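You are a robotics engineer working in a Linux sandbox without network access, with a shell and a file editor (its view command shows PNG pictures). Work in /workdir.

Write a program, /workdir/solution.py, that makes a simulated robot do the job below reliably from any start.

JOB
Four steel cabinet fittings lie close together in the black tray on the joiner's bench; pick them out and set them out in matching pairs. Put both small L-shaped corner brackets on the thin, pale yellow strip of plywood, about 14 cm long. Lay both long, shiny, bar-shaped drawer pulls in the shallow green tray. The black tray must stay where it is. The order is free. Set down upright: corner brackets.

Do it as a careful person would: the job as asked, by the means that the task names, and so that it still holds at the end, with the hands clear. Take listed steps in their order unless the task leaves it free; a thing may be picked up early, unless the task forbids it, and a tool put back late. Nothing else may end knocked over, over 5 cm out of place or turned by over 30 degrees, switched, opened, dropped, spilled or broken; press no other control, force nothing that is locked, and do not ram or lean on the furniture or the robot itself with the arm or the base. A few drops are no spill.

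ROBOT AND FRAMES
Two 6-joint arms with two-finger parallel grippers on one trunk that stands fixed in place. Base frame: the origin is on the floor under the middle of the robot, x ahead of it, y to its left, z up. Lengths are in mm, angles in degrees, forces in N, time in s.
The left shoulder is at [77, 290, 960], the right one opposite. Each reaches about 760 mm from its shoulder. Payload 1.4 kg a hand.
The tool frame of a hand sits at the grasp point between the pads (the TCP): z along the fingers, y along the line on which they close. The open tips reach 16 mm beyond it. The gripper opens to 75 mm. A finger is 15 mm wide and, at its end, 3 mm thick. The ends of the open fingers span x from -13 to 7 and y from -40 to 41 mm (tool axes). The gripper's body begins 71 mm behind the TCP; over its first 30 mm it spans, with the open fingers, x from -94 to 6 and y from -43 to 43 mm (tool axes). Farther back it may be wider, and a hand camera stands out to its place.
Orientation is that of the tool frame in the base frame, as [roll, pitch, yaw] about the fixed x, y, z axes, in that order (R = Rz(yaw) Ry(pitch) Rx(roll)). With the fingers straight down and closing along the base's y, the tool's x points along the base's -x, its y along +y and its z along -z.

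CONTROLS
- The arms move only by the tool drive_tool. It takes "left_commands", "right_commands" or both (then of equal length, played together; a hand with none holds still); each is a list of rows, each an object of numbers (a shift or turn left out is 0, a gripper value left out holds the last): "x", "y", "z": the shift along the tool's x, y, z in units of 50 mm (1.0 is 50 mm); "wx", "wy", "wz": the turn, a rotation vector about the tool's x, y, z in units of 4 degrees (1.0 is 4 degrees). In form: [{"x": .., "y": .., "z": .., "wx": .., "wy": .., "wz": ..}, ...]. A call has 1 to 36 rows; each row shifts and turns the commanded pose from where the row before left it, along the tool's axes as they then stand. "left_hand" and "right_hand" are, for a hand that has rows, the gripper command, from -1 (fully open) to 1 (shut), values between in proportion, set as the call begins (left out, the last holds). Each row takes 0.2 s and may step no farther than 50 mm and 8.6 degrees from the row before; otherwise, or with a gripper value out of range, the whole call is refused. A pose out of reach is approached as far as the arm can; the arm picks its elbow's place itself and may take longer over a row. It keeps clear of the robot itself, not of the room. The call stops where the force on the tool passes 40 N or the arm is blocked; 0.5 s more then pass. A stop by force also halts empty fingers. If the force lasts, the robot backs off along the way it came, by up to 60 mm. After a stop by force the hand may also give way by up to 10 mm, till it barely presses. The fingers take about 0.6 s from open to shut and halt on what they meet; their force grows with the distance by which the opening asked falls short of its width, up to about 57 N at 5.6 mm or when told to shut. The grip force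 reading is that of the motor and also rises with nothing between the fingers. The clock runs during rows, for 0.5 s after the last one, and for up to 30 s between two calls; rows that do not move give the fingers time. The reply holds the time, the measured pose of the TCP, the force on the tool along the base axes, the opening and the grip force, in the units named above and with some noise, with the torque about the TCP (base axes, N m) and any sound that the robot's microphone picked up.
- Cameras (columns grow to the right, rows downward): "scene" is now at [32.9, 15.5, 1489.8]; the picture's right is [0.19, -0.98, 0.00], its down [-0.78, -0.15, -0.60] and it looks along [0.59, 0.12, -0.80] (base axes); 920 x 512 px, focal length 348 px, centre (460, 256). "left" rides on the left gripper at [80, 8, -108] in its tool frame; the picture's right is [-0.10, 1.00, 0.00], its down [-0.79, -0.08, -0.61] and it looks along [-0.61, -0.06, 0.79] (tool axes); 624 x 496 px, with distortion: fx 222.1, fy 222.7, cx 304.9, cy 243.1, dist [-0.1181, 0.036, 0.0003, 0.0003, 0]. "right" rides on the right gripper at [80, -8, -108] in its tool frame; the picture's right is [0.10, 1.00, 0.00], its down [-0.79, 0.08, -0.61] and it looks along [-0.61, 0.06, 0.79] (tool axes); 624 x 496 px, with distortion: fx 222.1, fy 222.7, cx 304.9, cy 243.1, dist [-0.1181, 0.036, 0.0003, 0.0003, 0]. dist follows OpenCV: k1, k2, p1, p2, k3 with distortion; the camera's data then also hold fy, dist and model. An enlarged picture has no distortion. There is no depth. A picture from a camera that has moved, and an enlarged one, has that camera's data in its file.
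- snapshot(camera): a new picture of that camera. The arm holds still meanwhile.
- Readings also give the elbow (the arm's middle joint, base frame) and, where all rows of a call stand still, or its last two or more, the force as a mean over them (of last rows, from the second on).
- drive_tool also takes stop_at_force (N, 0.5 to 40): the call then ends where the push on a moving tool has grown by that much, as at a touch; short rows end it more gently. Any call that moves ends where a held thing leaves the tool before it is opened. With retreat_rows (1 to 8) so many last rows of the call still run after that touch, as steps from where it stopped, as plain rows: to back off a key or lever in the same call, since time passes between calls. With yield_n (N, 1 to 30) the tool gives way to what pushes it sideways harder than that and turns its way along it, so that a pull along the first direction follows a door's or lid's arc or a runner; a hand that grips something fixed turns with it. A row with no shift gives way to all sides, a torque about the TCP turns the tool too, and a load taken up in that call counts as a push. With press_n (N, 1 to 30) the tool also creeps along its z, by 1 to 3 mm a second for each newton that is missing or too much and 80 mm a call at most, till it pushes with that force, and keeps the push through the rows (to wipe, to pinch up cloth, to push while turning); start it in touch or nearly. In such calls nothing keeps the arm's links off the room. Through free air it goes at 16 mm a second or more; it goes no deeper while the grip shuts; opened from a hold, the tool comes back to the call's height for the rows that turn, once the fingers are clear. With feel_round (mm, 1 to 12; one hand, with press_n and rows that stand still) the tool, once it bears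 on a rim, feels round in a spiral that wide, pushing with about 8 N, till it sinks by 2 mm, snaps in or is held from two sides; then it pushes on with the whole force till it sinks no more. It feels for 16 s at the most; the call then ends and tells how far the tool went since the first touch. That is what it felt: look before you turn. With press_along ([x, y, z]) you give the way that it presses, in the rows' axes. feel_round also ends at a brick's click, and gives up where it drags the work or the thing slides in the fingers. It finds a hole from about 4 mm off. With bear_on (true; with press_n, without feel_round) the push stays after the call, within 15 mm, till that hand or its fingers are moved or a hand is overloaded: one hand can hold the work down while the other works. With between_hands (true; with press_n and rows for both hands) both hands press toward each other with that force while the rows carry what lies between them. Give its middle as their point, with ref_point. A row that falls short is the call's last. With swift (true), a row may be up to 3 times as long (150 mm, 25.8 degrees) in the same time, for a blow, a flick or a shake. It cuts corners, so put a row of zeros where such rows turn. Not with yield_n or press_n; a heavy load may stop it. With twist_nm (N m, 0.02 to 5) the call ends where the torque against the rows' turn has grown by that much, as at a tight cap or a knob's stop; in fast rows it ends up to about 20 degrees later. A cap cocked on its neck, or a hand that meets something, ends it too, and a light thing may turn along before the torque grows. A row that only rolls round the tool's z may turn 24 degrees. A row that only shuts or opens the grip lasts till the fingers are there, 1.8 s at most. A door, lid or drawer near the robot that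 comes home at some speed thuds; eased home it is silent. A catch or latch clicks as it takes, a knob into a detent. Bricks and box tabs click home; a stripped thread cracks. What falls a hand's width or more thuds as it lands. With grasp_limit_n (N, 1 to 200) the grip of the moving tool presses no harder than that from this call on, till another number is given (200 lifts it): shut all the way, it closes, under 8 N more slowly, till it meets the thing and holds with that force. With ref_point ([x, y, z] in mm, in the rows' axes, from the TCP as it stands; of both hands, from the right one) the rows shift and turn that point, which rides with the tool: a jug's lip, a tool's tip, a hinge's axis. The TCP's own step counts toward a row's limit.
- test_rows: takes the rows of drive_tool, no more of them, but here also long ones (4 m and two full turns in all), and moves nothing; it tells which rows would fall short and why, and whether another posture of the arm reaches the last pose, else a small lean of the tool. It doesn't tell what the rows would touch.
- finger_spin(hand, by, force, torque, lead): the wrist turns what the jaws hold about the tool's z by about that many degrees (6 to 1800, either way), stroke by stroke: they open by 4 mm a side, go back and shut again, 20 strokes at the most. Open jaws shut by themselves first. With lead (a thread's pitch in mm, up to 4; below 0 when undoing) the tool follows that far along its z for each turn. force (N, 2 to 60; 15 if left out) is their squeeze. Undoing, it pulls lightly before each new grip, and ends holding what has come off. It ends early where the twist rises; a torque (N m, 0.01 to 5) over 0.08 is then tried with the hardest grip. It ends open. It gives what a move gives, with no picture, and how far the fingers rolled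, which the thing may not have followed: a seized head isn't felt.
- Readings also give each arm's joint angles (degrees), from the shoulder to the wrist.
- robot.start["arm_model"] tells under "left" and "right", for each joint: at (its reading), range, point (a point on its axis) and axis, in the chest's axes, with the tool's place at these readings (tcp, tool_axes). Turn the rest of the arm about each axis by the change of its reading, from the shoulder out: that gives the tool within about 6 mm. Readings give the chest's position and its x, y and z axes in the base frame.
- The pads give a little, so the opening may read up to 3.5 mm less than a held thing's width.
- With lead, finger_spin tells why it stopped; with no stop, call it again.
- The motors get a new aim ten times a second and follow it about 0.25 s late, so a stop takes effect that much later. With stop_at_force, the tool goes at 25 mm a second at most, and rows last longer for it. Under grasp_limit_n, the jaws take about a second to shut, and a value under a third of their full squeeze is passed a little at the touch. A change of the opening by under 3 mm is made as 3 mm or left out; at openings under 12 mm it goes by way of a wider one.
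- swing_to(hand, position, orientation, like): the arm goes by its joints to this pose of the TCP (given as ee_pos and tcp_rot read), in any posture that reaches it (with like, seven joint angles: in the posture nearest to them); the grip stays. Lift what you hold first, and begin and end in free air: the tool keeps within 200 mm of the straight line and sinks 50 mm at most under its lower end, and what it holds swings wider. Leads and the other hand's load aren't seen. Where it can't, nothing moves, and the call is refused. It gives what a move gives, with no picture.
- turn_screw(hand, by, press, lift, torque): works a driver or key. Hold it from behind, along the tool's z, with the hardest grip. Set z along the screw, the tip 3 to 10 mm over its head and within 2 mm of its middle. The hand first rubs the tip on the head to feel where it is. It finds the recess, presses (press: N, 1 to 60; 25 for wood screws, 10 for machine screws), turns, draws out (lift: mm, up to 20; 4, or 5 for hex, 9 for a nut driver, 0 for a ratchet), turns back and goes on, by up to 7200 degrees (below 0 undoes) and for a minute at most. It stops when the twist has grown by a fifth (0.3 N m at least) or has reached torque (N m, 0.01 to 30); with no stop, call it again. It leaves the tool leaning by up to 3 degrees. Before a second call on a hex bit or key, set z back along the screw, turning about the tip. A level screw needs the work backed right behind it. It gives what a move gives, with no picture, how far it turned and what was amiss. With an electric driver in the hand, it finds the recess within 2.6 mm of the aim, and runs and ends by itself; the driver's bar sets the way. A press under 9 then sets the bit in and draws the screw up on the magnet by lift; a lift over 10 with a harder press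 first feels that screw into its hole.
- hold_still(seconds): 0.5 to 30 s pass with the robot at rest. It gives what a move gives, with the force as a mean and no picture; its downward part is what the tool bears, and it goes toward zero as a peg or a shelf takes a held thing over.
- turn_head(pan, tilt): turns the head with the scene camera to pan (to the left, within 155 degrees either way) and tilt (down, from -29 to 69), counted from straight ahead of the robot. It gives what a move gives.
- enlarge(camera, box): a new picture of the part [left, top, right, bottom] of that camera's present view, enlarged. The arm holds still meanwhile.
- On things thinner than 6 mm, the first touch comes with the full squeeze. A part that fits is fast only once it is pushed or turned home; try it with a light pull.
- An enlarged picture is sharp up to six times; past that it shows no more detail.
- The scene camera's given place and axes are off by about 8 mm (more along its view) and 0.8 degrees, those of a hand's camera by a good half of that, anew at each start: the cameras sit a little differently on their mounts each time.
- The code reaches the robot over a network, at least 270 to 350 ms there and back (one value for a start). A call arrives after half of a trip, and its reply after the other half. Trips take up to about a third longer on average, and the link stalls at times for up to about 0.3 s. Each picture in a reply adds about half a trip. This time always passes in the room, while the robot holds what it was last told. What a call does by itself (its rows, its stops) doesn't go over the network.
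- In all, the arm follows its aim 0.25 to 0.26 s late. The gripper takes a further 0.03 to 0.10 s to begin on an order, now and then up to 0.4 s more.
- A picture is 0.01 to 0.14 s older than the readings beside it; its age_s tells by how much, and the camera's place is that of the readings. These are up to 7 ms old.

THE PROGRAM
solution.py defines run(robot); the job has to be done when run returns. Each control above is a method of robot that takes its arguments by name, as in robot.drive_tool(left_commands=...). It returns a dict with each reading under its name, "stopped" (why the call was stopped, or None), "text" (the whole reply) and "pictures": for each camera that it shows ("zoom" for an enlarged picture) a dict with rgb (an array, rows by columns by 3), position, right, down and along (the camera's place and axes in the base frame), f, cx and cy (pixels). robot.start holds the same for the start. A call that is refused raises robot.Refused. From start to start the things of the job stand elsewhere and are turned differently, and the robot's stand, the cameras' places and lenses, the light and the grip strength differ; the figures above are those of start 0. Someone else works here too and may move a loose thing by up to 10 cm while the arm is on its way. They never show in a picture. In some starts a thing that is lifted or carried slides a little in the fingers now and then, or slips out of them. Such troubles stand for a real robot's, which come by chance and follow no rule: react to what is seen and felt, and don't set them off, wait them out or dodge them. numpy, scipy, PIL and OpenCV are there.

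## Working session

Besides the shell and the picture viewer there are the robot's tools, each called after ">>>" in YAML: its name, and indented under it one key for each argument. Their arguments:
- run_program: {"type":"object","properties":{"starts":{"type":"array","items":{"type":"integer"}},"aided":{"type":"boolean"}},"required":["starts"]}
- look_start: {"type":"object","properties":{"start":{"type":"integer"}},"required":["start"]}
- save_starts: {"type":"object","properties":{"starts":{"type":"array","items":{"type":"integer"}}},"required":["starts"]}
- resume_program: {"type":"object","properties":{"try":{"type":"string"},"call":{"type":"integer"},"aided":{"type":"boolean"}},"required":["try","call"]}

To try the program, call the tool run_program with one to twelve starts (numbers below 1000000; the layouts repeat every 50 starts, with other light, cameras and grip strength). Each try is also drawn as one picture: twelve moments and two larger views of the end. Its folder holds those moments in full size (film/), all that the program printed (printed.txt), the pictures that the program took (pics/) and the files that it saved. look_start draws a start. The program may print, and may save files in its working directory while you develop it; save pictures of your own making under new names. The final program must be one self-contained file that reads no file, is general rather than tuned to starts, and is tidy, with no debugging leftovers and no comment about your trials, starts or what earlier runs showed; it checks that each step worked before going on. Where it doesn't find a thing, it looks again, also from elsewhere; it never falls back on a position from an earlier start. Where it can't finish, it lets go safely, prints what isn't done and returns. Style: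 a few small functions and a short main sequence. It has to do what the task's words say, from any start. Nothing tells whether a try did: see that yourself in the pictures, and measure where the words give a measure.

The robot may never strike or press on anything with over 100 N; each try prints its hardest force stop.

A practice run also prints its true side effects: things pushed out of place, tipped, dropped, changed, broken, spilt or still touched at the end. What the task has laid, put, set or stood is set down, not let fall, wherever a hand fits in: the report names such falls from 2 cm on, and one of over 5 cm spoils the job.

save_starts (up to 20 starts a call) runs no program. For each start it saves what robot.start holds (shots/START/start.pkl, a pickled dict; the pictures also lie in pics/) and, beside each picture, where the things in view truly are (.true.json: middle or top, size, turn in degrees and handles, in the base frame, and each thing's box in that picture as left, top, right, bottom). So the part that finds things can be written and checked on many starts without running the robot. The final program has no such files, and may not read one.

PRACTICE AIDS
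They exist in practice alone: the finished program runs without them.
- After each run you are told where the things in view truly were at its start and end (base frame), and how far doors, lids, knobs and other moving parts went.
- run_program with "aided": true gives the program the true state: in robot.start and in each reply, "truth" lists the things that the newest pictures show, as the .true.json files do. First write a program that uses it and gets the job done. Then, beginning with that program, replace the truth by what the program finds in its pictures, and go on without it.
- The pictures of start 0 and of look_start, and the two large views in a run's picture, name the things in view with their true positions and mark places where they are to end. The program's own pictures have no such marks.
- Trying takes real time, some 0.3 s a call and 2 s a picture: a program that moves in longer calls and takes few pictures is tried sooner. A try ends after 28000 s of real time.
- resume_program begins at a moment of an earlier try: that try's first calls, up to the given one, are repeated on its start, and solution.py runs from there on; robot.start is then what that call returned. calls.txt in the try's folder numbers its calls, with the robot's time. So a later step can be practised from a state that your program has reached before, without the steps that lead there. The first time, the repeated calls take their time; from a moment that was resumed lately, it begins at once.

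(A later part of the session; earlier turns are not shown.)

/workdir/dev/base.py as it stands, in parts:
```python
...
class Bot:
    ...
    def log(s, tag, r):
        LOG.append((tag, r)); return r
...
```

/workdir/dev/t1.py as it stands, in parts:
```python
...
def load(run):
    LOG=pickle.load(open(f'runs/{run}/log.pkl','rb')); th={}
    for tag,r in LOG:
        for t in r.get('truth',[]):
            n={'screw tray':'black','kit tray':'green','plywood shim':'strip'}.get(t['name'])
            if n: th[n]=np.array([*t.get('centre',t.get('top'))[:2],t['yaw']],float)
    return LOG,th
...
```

```bash
cd /workdir && cat dev/vis.py && cat dev/t1.py && cat solution.py | tail -70
```

```text
import numpy as np, cv2
from scipy.spatial.transform import Rotation as Rot
from scipy.optimize import least_squares
from scipy.ndimage import map_coordinates, uniform_filter1d
BENCH=800.
def shapes_of(ai=-5.5,zi=-1.2,ao=3,zo=-1.5,c=1.5,b=0,hs=0):
    tray=lambda h:((85,55),np.array([(b,0),(ao,h-8),(ao,h+zo),(ao-c,h)]),(ai,h+zi))
    return {'black':tray(45),'green':tray(30),'strip':((70+hs,25+hs),np.array([(0,0),(0,7.3),(-.7,8)]),None)}
SHAPES=shapes_of()
def rz(d):
    c,s=np.cos(np.radians(d)),np.sin(np.radians(d)); return np.array([[c,-s,0],[s,c,0],[0,0,1]])
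def place(pose,pts):
    return np.asarray(pts,float)@rz(pose[2]).T+[pose[0],pose[1],BENCH]
class View:
    def __init__(s,pic):
        s.rgb=pic['rgb']; s.p=np.array(pic['position'],float)
        s.R=Rot.from_matrix(np.c_[pic['right'],pic['down'],pic['along']]).as_matrix()
        s.f=np.array([pic['f'],pic.get('fy',pic['f'])]); s.c=np.array([pic['cx'],pic['cy']])
        s.k=pic.get('dist',[0,0,0,0,0])
        r,g,b=np.log(cv2.GaussianBlur(s.rgb.astype(np.float32),(0,0),.7)+12).transpose(2,0,1)
        s.maps={'black':-g,'green':2*np.minimum(g-(r+b)/2,.45),'strip':3*(g-b)}
    def pixels(s,pts,p=None,R=None):
        d=(np.asarray(pts)-(s.p if p is None else p))@(s.R if R is None else R)
        n=d[...,:2]/np.maximum(d[...,2:],1)
        r2=(n**2).sum(-1,keepdims=True); x,y=n[...,:1],n[...,1:]
        k=s.k
        n=n*(1+k[0]*r2+k[1]*r2**2)+np.concatenate([2*k[2]*x*y+k[3]*(r2+2*x*x),k[2]*(r2+2*y*y)+2*k[3]*x*y],-1)
        return n*s.f+s.c
    def read(s,name,uv):
        return map_coordinates(s.maps[name],[uv[...,1],uv[...,0]],order=1,mode='nearest')
def outline(name,pose,eye,shapes=SHAPES,fine=True,n=20):
    half,prof,inner=shapes[name]
    e=rz(pose[2]).T@(eye-[pose[0],pose[1],BENCH])
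    P=[];T=[];N=[];K=[]
    for ax,sg in ((0,1),(0,-1),(1,1),(1,-1)):
        out=np.eye(3)[ax]*sg; al=np.eye(3)[1-ax]
        lines=[]
        if inner and e@out<half[ax]-15: lines.append((*inner,'black'))
        if fine or not lines: lines.append((*prof[np.argmax((half[ax]+prof[:,0]-e@out)/np.maximum(e[2]-prof[:,1],1))],name))
        for a,z,k in lines:
            t=np.linspace(-1,1,n)[:,None]*(half[1-ax]-8)
            P.append(out*(half[ax]+a)+[0,0,z]+t*al); T.append(np.tile(al,(n,1))); N.append(np.tile(out,(n,1))); K+=[k]*n
    return np.vstack(P),np.vstack(T),np.vstack(N),np.array(K)
def hidden(pts,eye,pose,half,h):
    R=rz(pose[2]); o=[pose[0],pose[1],BENCH]
    a=(eye-o)@R; d=(pts-o)@R-a
    d=np.where(abs(d)<1e-6,1e-6,d)
    t0=(np.array([-half[0]-4,-half[1]-4,0])-a)/d; t1=(np.array([half[0]+4,half[1]+4,h+3])-a)/d
    lo=np.minimum(t0,t1).max(1); hi=np.maximum(t0,t1).min(1)
    return (lo<hi)&(lo<1)&(hi>0)
def match(v,name,things,p,R,reach,mask=None,shapes=SHAPES):
    pose=things[name]
    L,T,N,K=outline(name,pose,p,shapes,reach<5)
    W=place(pose,L); uv=v.pixels(W,p,R)
    t=v.pixels(place(pose,L+T),p,R)-uv; nr=t[:,::-1]*[1,-1]/np.linalg.norm(t,axis=1,keepdims=True)
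    nr*=np.sign(((v.pixels(place(pose,L+N),p,R)-uv)*nr).sum(1))[:,None]
    h,w=v.rgb.shape[:2]
    ok=(uv>4).all(1)&(uv<[w-5,h-5]).all(1)&((W-p)@R[:,2]>20)
    for o in ('black','green'):
        if o!=name and o in things: ok&=~hidden(W,p,things[o],shapes[o][0],shapes[o][1][:,1].max())
    if mask is not None: ok&=~mask(uv)
    L,uv,nr,K=L[ok],uv[ok],nr[ok],K[ok]; idx=np.nonzero(ok)[0]
    k=int(np.clip(reach*.7,3,20))
    s=np.arange(-2*reach-k,2*reach+k+1)/2
    at=uv[:,None]+s[None,:,None]*nr[:,None]; prof=np.where(K[:,None]=='black',v.read('black',at),v.read(name,at))
    cs=np.cumsum(prof,1)
    step=(cs[:,k-1:-k-1]-np.c_[np.zeros(len(cs)),cs[:,:-2*k-1]]-(cs[:,2*k:]-cs[:,k:-k]))/k
    s=s[k:-k]
    i=np.argmax(step*(1-.4*(s/reach)**2),1); j=np.clip(i,1,len(s)-2); r=np.arange(len(i))
    a,b,c=step[r,j-1],step[r,j],step[r,j+1]
    off=s[j]+.5*np.clip(.5*(a-c)/np.minimum(a-2*b+c,-1e-6),-1,1)
    good=(b>.06)&(i==j)
    return L[good],(uv+off[:,None]*nr)[good],nr[good],np.minimum(b[good]/.25,1),len(L),idx[good],(pose,p)
def fit(v,things,sd_cam,sd_thing,reaches,mask=None,start=None,shapes=SHAPES,pivot=None):
    names=list(things); p0,R0=start or (v.p,v.R)
    pivot=p0 if pivot is None else pivot
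    sd=np.r_[sd_cam,np.tile(sd_thing,len(names))]
    def unpack(x):
        x=x*sd; Q=Rot.from_rotvec(x[3:6],degrees=True).as_matrix()
        return pivot+Q@(p0-pivot)+x[:3],Q@R0,{n:things[n]+x[6+3*i:9+3*i] for i,n in enumerate(names)}
    x=np.zeros(len(sd))
    for reach in reaches:
        p,R,th=unpack(x)
        M={n:match(v,n,th,p,R,reach,mask,shapes) for n in names}
        sc=max(.5,reach/5)
        def miss(x):
            p,R,th=unpack(x)
            return {n:((v.pixels(place(th[n],m[0]),p,R)-m[1])*m[2]).sum(1) for n,m in M.items()}
        def res(x):
            e=np.concatenate([np.sign(d)*np.sqrt(np.log1p((d/sc)**2))*M[n][3] for n,d in miss(x).items()])
            return np.r_[e*.7,x]
        x=least_squares(res,x,method='lm',max_nfev=12*len(x)).x
    e=miss(x)
    return (*unpack(x),{n:(int((abs(e[n])<1.2).sum()),M[n][4]) for n in names},M,e)
def draw(v,things,p,R,M=None,shapes=SHAPES,z=2):
    im=cv2.resize(v.rgb,None,fx=z,fy=z,interpolation=cv2.INTER_CUBIC)
    for n,pose in things.items():
        for u in v.pixels(place(pose,outline(n,pose,p,shapes)[0]),p,R):
            if abs(u).max()<2000: cv2.circle(im,tuple(np.round((u+.5)*z-.5).astype(int).tolist()),1,(255,0,0),-1)
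        if M:
            for u in M[n][1]: cv2.circle(im,tuple(np.round((u+.5)*z-.5).astype(int).tolist()),2,(0,255,255),1)
    return im
import sys,pickle,time; sys.path.insert(0,'dev')
from vis import *
np.set_printoptions(precision=1,suppress=True,linewidth=200)
def load(run):
    LOG=pickle.load(open(f'runs/{run}/log.pkl','rb')); th={}
    for tag,r in LOG:
        for t in r.get('truth',[]):
            n={'screw tray':'black','kit tray':'green','plywood shim':'strip'}.get(t['name'])
            if n: th[n]=np.array([*t.get('centre',t.get('top'))[:2],t['yaw']],float)
    return LOG,th
def fingers(uv): return (uv[:,1]>200)&(abs(uv[:,0]-305)<45+(uv[:,1]-200)*.9)
if __name__=='__main__':
  ims=[];D=[]
  for s in [0,1,4,17,26,39,47]:
    LOG,th=load(f'007_start{s}'); print('start',s)
    for tag,r in LOG:
        if tag=='go': last=r
        if tag in('snap right','snap left'):
            h=tag[5:]; v=View(r['pictures'][h]); t=time.time()
            tcp=np.array(last[h+'_ee_pos'])
            p,R,t2,q,M,e=fit(v,th,[10,10,10,4,4,4],[.4,.4,.3],[30,20,12,7,4,3,2],fingers,pivot=tcp)
            Q=R@v.R.T; Rt=Rot.from_euler('xyz',last[h+'_tcp_rot'],degrees=True).as_matrix()
            rv=Rot.from_matrix(Q).as_rotvec(degrees=True); dp=p+Q@(tcp-v.p)-tcp
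            print(h[0],tcp,'dtcp',dp,'tool',dp@Rt,'rot',rv,'tool',rv@Rt,list(q.values()),'%.2f'%np.median(abs(np.concatenate(list(e.values())))))
            ims.append(draw(v,t2,p,R,M)); D.append((s,h,v,th,p,R,tcp))
  pickle.dump(D,open('dev/fits.pkl','wb'))
  cv2.imwrite('dev/m.png',np.vstack([np.hstack([ims[i][:560,200:1100] for i in rr]) for rr in ((1,3),(7,8))])[...,::-1])
    out = []
    for i in range(n):
        R = R0 @ Rot.from_rotvec(rv*i/n, degrees=True).as_matrix()
        d = R.T @ (p1-p0)/n/50
        out.append(dict(zip(('x','y','z','wx','wy','wz'), map(float, [*d, *(rv/n/4)]))))
    return out
class Bot:
    def __init__(s, robot):
        s.robot = robot; s.r = robot.start
        s.cmd = {h: pose(s.r, h) for h in ('left', 'right')}
    def log(s, tag, r):
        LOG.append((tag, r)); return r
    def go(s, h, p, R, tail=1, step=40., **kw):
        p = np.array(p, float)
        r = s.r = s.robot.drive_tool(**{h+'_commands': rows(*s.cmd[h], p, R, step)+[{}]*tail}, **kw)
        s.cmd[h] = (p, R)
        s.log('go', r)
        q, Q = pose(r, h)
        print(h, p.round(1), 'err', (q-p).round(1), Rot.from_matrix(Q@R.T).as_rotvec(degrees=True).round(1), 'F', r[h+'_contact_force'], r[h+'_joint angles'], r[h+'_grip_width'], r['time'], r['stopped'], [l for l in r['text'].split('\n') if 'reach' in l])
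        return r
    def snap(s, cam):
        return s.log('snap '+cam, s.robot.snapshot(camera=cam))
    def zoom(s, cam, box):
        return s.log('zoom '+cam, s.robot.enlarge(camera=cam, box=[int(b) for b in box]))
    def done(s):
        pickle.dump(LOG, open('log.pkl', 'wb'))
def proj(P, c):
    d = np.array(c)-P['position']
    return P['cx']+P['f']*(d@P['right'])/(d@P['along']), P['cy']+P['f']*(d@P['down'])/(d@P['along'])
def truth(r, name):
    return [t for t in r['truth'] if t['name'] == name and 'centre' in t]
def run(robot):
    b = Bot(robot)
    b.log('start', robot.start)
    c = np.array(truth(robot.start, 'screw tray')[0]['centre'])
    b.go('left', [300, 400, 1000], DOWN)
    b.go('right', [300, -400, 1000], DOWN)
    robot.turn_head(pan=0, tilt=54)
    r = b.snap('scene'); P = r['pictures']['scene']
    sh = truth(r, 'plywood shim')[0]; s = np.array(sh['centre']); g = np.array(truth(r, 'kit tray')[0]['centre'])
    u, v = proj(P, c)
    b.zoom('scene', [u-80, v-45, u+80, v+45])
    u, v = proj(P, c+[-20, -20, 0])
    b.zoom('scene', [u-170, v-95, u+170, v+95])
    b.go('right', [360, -220, 930], ry(-10)@DOWN)
    b.zoom('right', [210, 160, 400, 310])
    th = 8 if c[0] < 520 else 16 if c[0] < 570 else 26
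    for dx, t in ((-63, th-10), (-3, th)):
        R = ry(-max(t, 0))@rz(90)@ry(-28)@DOWN
        for z in (915, 880):
            b.go('right', [c[0]+dx, c[1]-33, z], R, right_hand=0.2)
            b.snap('right')
    az = np.degrees(np.arctan2(s[1]+300, s[0]-60))
    R = rz(az)@ry(-28)@DOWN
    b.go('right', [c[0]-63, c[1]-60, 920], rz(90)@ry(-28)@DOWN)
    for z in (920, 870):
        b.go('right', [s[0], s[1], z], R)
        b.snap('right')
    b.go('right', [400, -200, 950], DOWN)
    b.go('right', [300, -380, 980], DOWN)
    th = 22 if c[0] < 520 else 30 if c[0] < 570 else 38
    R = ry(-th)@DOWN
    b.go('left', [c[0]-5, c[1]+23, 950], R)
    b.zoom('left', [210, 160, 400, 310])
    for z in (915, 880):
        b.go('left', [c[0]-5, c[1]+23, z], R, left_hand=0.3)
        b.snap('left')
    b.go('left', [g[0], g[1], 885], R)
    b.snap('left')
    b.done()
```

```bash
cd /workdir && rm dev/fits.pkl; ls runs/007_start0/pics; cat dev/t1.txt | cut -c1-200 | head -40; python3 -c "
import pickle,numpy as np,cv2
L=pickle.load(open('runs/007_start0/log.pkl','rb'))
ims=[]
for t,r in L:
    if t.startswith('snap') or t.startswith('zoom'):
        for k,p in r['pictures'].items(): print(t,k,p['rgb'].shape, round(p['f']))
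sc=[list(r['pictures'].values())[0]['rgb'] for t,r in L if t in('snap scene','zoom scene')]
cv2.imwrite('dev/m.png',np.vstack(sc)[...,::-1])
print(L[0][1]['arm_model'])
"
```

```text
000_left.json
000_left.png
000_right.json
000_right.png
000_scene.json
000_scene.png
005_scene.json
005_scene.png
006_zoom.json
006_zoom.png
007_zoom.json
007_zoom.png
009_zoom.json
009_zoom.png
012_right.json
012_right.png
014_right.json
014_right.png
016_right.json
016_right.png
019_right.json
019_right.png
023_right.json
023_right.png
025_right.json
025_right.png
030_zoom.json
030_zoom.png
033_left.json
033_left.png
035_left.json
035_left.png
037_left.json
037_left.png
start 0
r [526.6   4.2 919.8] dtcp [-23.5  -0.   14.9] tool [ -9.7  18.3 -18.7] rot [ 2.2 -3.2 -5.1] tool [ 5.4 -0.7  3.4] [(0, 0), (33, 40), (72, 118)] 0.57
r [528.1   5.5 888.2] dtcp [-20.9  -2.7  15.2] tool [ -7.2  15.6 -19.5] rot [ 2.4 -2.6 -5.2] tool [ 4.9 -0.8  3.8] [(0, 0), (28, 34), (53, 99)] 0.74
r [584.4   9.1 918.6] dtcp [-11.4  -2.3  12.1] tool [ -5.5   4.9 -15. ] rot [ 4.7 -0.6 -1.3] tool [ 2.1 -3.6  2.5] [(0, 0), (28, 32), (105, 132)] 0.21
r [586.2  10.1 891.1] dtcp [-13.3  -0.7  10.9] tool [ -6.9   7.  -14.2] rot [ 4.4 -2.  -1.9] tool [ 3.5 -3.1  2.3] [(0, 0), (5, 5), (83, 107)] 0.28
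r [ 576.2 -179.7  908. ] dtcp [12.5  0.8 17.1] tool [-19.5  -2.3  -8. ] rot [3.9 6.9 4.4] tool [-6.9  5.8 -1. ] [(43, 80), (15, 82), (19, 120)] 1.00
r [ 585.5 -177.5  874.9] dtcp [-7.2 -1.5 14.4] tool [ -1.9  -0.1 -16.1] rot [ 4.9 -3.2 -1.7] tool [-2.4 -4.2  3.7] [(73, 80), (35, 42), (67, 99)] 0.34
l [585.5  64.6 905.9] dtcp [-6.9  0.  -9. ] tool [10.9 -0.   3. ] rot [-1.2  1.4  4.3] tool [-1.6  1.5 -4.1] [(17, 22), (73, 76), (48, 72)] 0.36
l [585.   64.  875.3] dtcp [-5.5  0.4 -8.2] tool [9.4 0.4 3.1] rot [-1.6  1.2  4.4] tool [-1.4  1.2 -4.5] [(11, 12), (64, 76), (48, 72)] 0.56
l [590.2 171.1 878.5] dtcp [-6.3 -0.8 -7.9] tool [ 9.8 -0.9  2.4] rot [-2.8  2.   4.2] tool [-0.3  2.1 -5.1] [(0, 0), (74, 86), (33, 64)] 0.40
start 1
r [475.5 -45.5 916.9] dtcp [8.6 6.  0.4] tool [-5.2 -8.5  3.4] rot [-0.8 -0.1  1. ] tool [-0.4  0.7 -1. ] [(0, 0), (35, 40), (79, 108)] 0.30
r [478.8 -43.3 886.5] dtcp [8.5 5.3 0.2] tool [-4.4 -8.4  3.2] rot [-0.7 -0.2  1. ] tool [-0.3  0.6 -1.1] [(0, 0), (28, 33), (68, 90)] 0.26
r [531.8 -38.7 917.5] dtcp [ 4.8  8.7 -0.9] tool [-6.6 -4.3  6.1] rot [-0.5 -0.4  1.3] tool [-0.3  0.1 -1.5] [(0, 0), (12, 12), (88, 117)] 0.23
r [535.9 -42.3 886.5] dtcp [ 4.   8.5 -0.7] tool [-6.6 -3.6  5.7] rot [-0.9 -1.   0.8] tool [ 0.4  0.6 -1.4] [(0, 0), (0, 0), (73, 94)] 0.21
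r [ 519.1 -241.9  915.8] dtcp [ 5.7 -4.5 -1.5] tool [-3.7 -5.3  3.7] rot [-0.7 -0.6  1.2] tool [ 0.2 -0.5 -1.5] [(73, 73), (32, 49), (67, 102)] 0.29
r [ 520.2 -241.7  874.7] dtcp [ 7.1 -5.2 -0.9] tool [-5.1 -6.1  3.8] rot [-0.6 -0.3  1. ] tool [ 0.1 -0.2 -1.2] [(59, 59), (27, 35), (65, 89)] 0.21
l [538.7  10.4 921.1] dtcp [-18.3   1.7 -11.4] tool [21.5  2.   0.2] rot [-0.5 -0.8  5. ] tool [-2.2 -0.9 -4.5] [(30, 38), (99, 107), (73, 88)] 0.25
l [535.2  11.9 886.6] dtcp [-10.6  -2.6   0.9] tool [ 8.7 -2.6 -6.1] rot [-2.  -2.6  4.9] tool [-0.8 -2.7 -5.2] [(28, 35), (78, 87), (62, 82)] 0.30
l [544.2 122.4 880.3] dtcp [-10.6  -0.4   0.7] tool [ 8.9 -0.3 -5.9] rot [-2.7 -2.7  4.7] tool [ 0.1 -2.7 -5.4] [(0, 0), (56, 68), (36, 67)] 0.50
start 4
r [427.9  54.2 917.5] dtcp [-6.   0.5  2.1] tool [-1.4  6.  -1.7] rot [ 2.5  0.9 -1.9] tool [ 0.1 -2.5  2.1] [(0, 0), (37, 44), (76, 102)] 0.24
r [429.6  55.7 887.1] dtcp [-9.1  0.8  3.8] tool [-2.5  9.  -3.1] rot [ 1.6  0.3 -2.2] tool [ 0.8 -1.6  2.1] [(0, 0), (33, 39), (71, 97)] 0.19
r [487.3  60.6 924.8] dtcp [-11.7   4.1   2.6] tool [-5.7 11.2 -1.9] rot [ 1.4  0.1 -2. ] tool [ 1.  -1.1  2. ] [(0, 0), (22, 22), (104, 134)] 0.38
r [485.8  59.1 888.5] dtcp [-12.3   3.    2.5] tool [-4.6 11.8 -2.3] rot [ 1.5 -0.3 -2. ] tool [ 1.3 -1.2  1.7] [(0, 0), (10, 10), (87, 101)] 0.43
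r [412.2 -70.9 916.2] dtcp [-5.7 13.3  3.9] tool [-4.1 14.3 -2.2] rot [ 0.5 -0.5 -3. ] tool [ 1.2 -0.7  2.7] [(66, 80), (25, 48), (23, 47)] 0.34
r [413.2 -70.2 875. ] dtcp [-7.3  9.7  3.2] tool [-0.8 12.1 -3.1] rot [ 1.1 -1.7 -3.1] tool [ 1.4 -2.   2.7] [(60, 80), (27, 44), (23, 37)] 0.19
l [485.7 112.2 917.2] dtcp [ 5.4 10.5 -5.7] tool [-2.8 10.5  7.2] rot [1.1 3.2 0.9] tool [-1.4  3.2 -0.4] [(34, 37), (83, 99), (63, 89)] 0.34
l [485.7 113.  885.3] dtcp [ 3.3 11.6 -4.7] tool [-1.3 11.7  5.5] rot [0.8 2.6 0.8] tool [-1.1  2.5 -0.5] [(31, 31), (91, 98), (53, 77)] 0.33
l [493.8 238.  879.9] dtcp [ 3.5  8.6 -6.5] tool [-1.   8.6  7.4] rot [-0.9  3.1  0.9] tool [ 0.5  3.1 -1.1] [(0, 0), (73, 79), (60, 88)] 0.36
start 17
r [530.2  56.2 920. ] dtcp [ -7.6 -13.4   6.1] tool [  8.1   5.5 -13.3] rot [-0.4  3.2 -1.5] tool [-2.2  0.9  2.7] [(0, 0), (35, 37), (62, 90)] 0.20
r [527.3  55.3 873.4] dtcp [-7.9 -5.3 -4.4] tool [ 5.8  8.7 -0.6] rot [-2.4  0.2 -3.7] tool [1.2 3.3 2.7] [(0, 0), (16, 18), (51, 74)] 0.32
r [585.   59.8 920. ] dtcp [-4.5 -3.8 -6.3] tool [5.1 6.8 1.3] rot [-0.1  2.4 -1.5] tool [-1.4  0.8  2.3] [(0, 0), (1, 1), (82, 107)] 0.19
r [583.5  59.  872.1] dtcp [ -0.6   0.1 -12.3] tool [5.  5.7 9.7] rot [ 1.1  1.  -2.7] tool [0.4 0.2 3. ] [(0, 0), (0, 0), (58, 72)] 0.32
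r [620.6 -86.5 898. ] dtcp [-2.5 -2.5 -3.7] tool [ 5.  -1.   0.4] rot [ 0.9  2.  -1.2] tool [-0.4  1.7  1.7] [(50, 51), (24, 43), (60, 88)] 0.43
r [635.5 -86.5 864. ] dtcp [-2.1 -2.4 -2.7] tool [ 4.  -1.3 -0. ] rot [ 0.8  1.9 -1.9] tool [0.2 1.7 2.2] [(52, 54), (0, 0), (51, 81)] 0.44
l [584.2 113.2 915.7] dtcp [-7.7  7.9 -3.4] tool [ 8.1  7.9 -2. ] rot [ 2.4  1.5 -1.1] tool [-1.3  1.5  2.3] [(40, 50), (93, 94), (43, 66)] 0.35
l [585.6 113.8 887.1] dtcp [  7.3  -2.5 -17. ] tool [ 4.9 -2.3 17.9] rot [ 0.2  3.1 -1.5] tool [0.8 3.2 1.3] [(39, 47), (6, 68), (24, 60)] 0.50
l [590.4 220.  880.4] dtcp [-9.6  5.6 -4.8] tool [10.5  5.7 -2. ] rot [ 1.2  1.4 -1.6] tool [0.  1.4 2. ] [(1, 10), (63, 82), (42, 70)] 0.49
snap scene scene (512, 920, 3) 348
zoom scene zoom (512, 920, 3) 1981
zoom scene zoom (512, 920, 3) 938
zoom right zoom (497, 624, 3) 702
snap right right (496, 624, 3) 222
snap right right (496, 624, 3) 222
snap right right (496, 624, 3) 222
snap right right (496, 624, 3) 222
snap right right (496, 624, 3) 222
snap right right (496, 624, 3) 222
zoom left zoom (497, 624, 3) 702
snap left left (496, 624, 3) 222
snap left left (496, 624, 3) 222
snap left left (496, 624, 3) 222
{'left': {'at': [30.63, 14.98, 0.0, 82.55, 82.16, 89.48, 30.4], 'range': [[-148.0, 173.0], [-88.0, 118.0], [0.0, 0.0], [2.0, 175.0], [-88.0, 88.0], [2.0, 178.0], [-118.0, 118.0]], 'point': [[60.0, 300.0, -40.9], [77.2, 289.8, 0.0], [77.2, 289.8, 0.0], [135.9, 255.0, 255.0], [351.7, 127.3, 282.4], [386.1, 107.0, 208.6], [352.1, 126.7, 173.1]], 'axis': [[0.0, 0.0, -1.0], [0.5094, 0.8605, 0.0], [0.0, 0.0, 0.0], [0.5094, 0.8605, 0.0], [0.5094, 0.8605, 0.0], [0.8605, -0.5094, 0.0053], [0.0001, 0.0105, 0.9999]], 'slides': [False, False, False, False, False, False, False], 'tcp': [308.1, 125.5, 42.1], 'tool_axes':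 [[-1.0, 0.004, 0.0], [0.004, 0.9999, -0.0105], [-0.0001, -0.0105, -0.9999]]}, 'right': {'at': [30.09, 14.06, 0.0, 83.93, 82.65, 89.67, 29.8], 'range': [[-148.0, 173.0], [-88.0, 118.0], [0.0, 0.0], [2.0, 175.0], [-88.0, 88.0], [2.0, 178.0], [-118.0, 118.0]], 'point': [[60.0, -300.0, -40.9], [77.3, -290.0, 0.0], [77.3, -290.0, 0.0], [132.8, -257.8, 256.1], [349.9, -132.0, 281.5], [383.4, -112.6, 207.1], [348.8, -132.4, 172.2]], 'axis': [[0.0, 0.0, 1.0], [-0.5013, 0.8653, 0.0], [0.0, 0.0, 0.0], [-0.5013, 0.8653, 0.0], [-0.5013, 0.8653, 0.0], [-0.8652, -0.5013, 0.011], [-0.0124, -0.0006, -0.9999]], 'slides': [False, False, False, False, False, False, False], 'tcp': [303.2, -132.7, 41.7], 'tool_axes': [[-0.9999, -0.005, 0.0124], [-0.0051, 1.0, -0.0005], [-0.0124, -0.0006, -0.9999]]}}
```

View /workdir/dev/m.png

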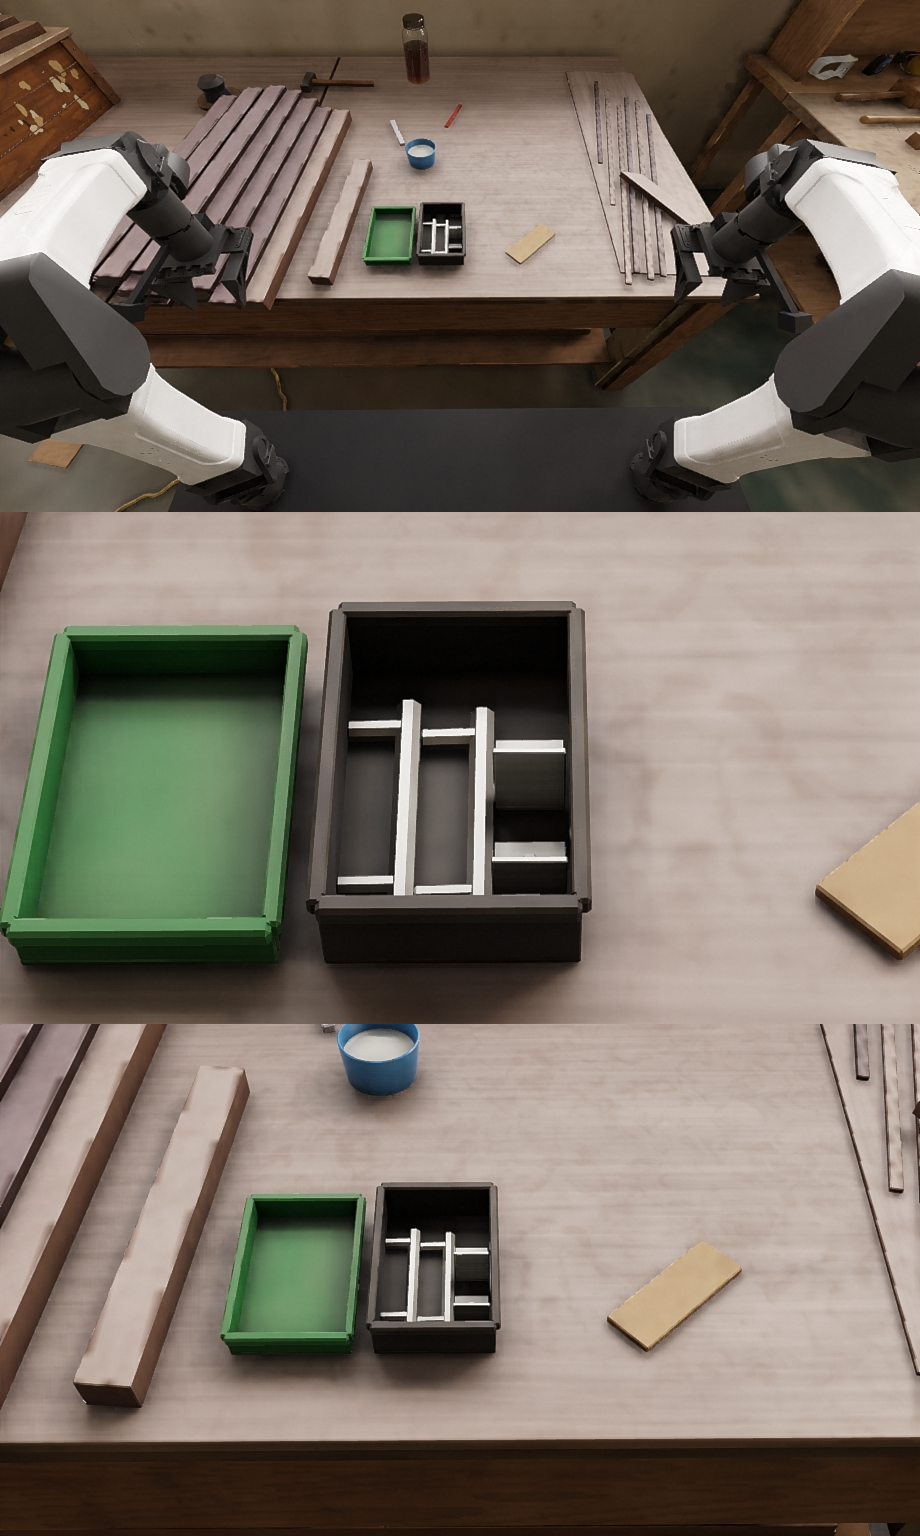

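```bash
cd /workdir && python3 -c "
import cv2,numpy as np
d='runs/007_start4/pics/'
import glob
fs=sorted(glob.glob(d+'*.png')); print(fs)
sel=[f for f in fs if any(k in f for k in ('009_','014_','019_','025_','035_','037_'))]
ims=[cv2.imread(f)[:496] for f in sel]
cv2.imwrite('dev/m.png',np.vstack([np.hstack(ims[:3]),np.hstack(ims[3:])]))
"
```

```text
['runs/007_start4/pics/000_left.png', 'runs/007_start4/pics/000_right.png', 'runs/007_start4/pics/000_scene.png', 'runs/007_start4/pics/005_scene.png', 'runs/007_start4/pics/006_zoom.png', 'runs/007_start4/pics/007_zoom.png', 'runs/007_start4/pics/009_zoom.png', 'runs/007_start4/pics/012_right.png', 'runs/007_start4/pics/014_right.png', 'runs/007_start4/pics/016_right.png', 'runs/007_start4/pics/019_right.png', 'runs/007_start4/pics/022_right.png', 'runs/007_start4/pics/025_right.png', 'runs/007_start4/pics/030_zoom.png', 'runs/007_start4/pics/033_left.png', 'runs/007_start4/pics/035_left.png', 'runs/007_start4/pics/037_left.png']
```

View /workdir/dev/m.png

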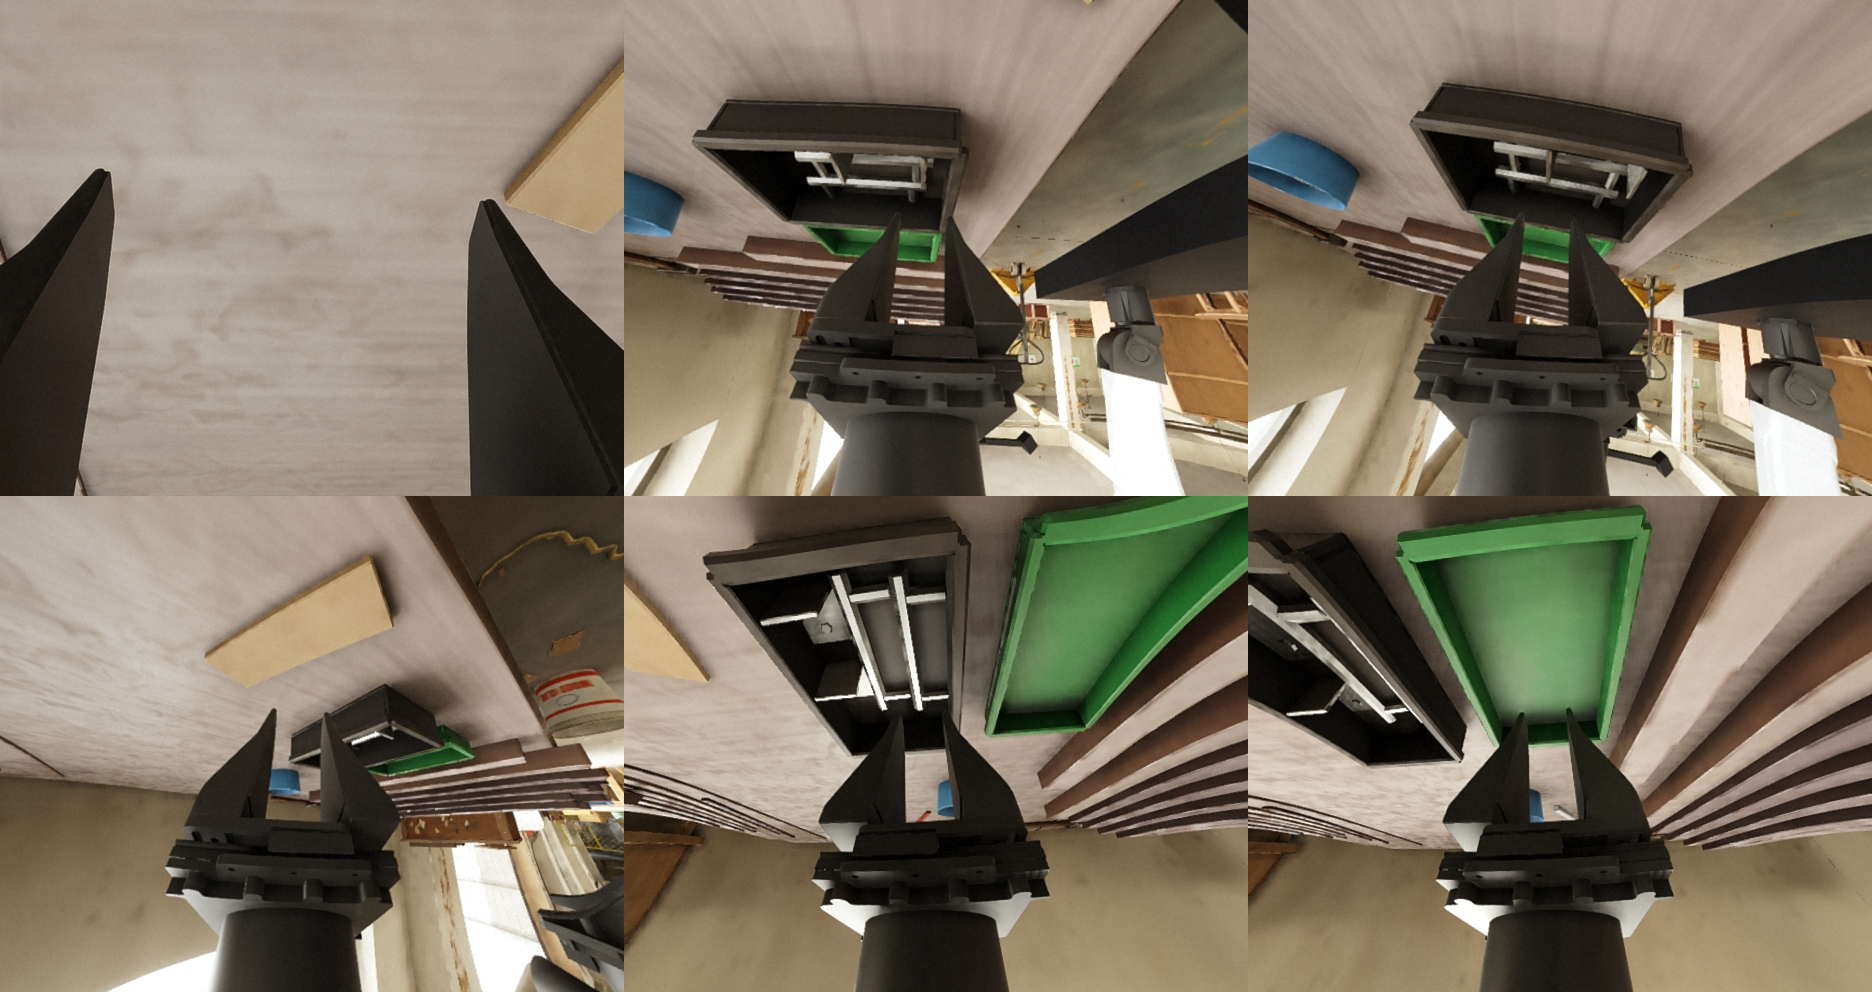

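```bash
cd /workdir && python3 -c "
import cv2,numpy as np,pickle
R=[];L=[]
for s in [0,1,4,17,26,39,47]:
    G=pickle.load(open(f'runs/007_start{s}/log.pkl','rb'))
    for t,r in G:
        if t=='zoom right': R.append(r['pictures']['zoom']['rgb'])
        if t=='zoom left': L.append(r['pictures']['zoom']['rgb'])
im=[cv2.resize(i,(416,331),interpolation=cv2.INTER_AREA) for i in R+[R[0]*0]+L+[R[0]*0]]
cv2.imwrite('dev/m.png',np.vstack([np.hstack(im[i:i+4]) for i in range(0,16,4)])[...,::-1])
"; cat dev/lag.py; python3 dev/lag.py | head -70
```

```text
import sys,re; sys.path.insert(0,'dev')
from kin import *
np.set_printoptions(precision=2,suppress=True,linewidth=200)
idx=[0,1,3,4,5,6]
def jac(h,q):
    p,R=fk(h,q); J=[]
    for j in idx:
        q2=np.array(q,float); q2[j]+=.01; a,A=fk(h,q2); J.append(np.r_[a-p,Rot.from_matrix(A@R.T).as_rotvec(degrees=True)]/.01)
    return np.array(J).T
for run in sys.argv[1:]:
  prev={}; print(run)
  for l in open(f'runs/{run}/printed.txt'):
    m=re.findall(r'\[([^\]]*)\]',l)
    if 'reach' in l or len(m)<5: break
    h=l.split()[0]; f=lambda s:np.array([float(x) for x in s.replace(',',' ').split()])
    e=np.r_[f(m[1]),f(m[2])]; q=f(m[4])
    lag=-np.linalg.solve(jac(h,q),e)
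    if h in prev: print(h[0],'dq',(q-prev[h])[idx].round(1),'\tlag',lag,'e',e[:3])
    prev[h]=q
```

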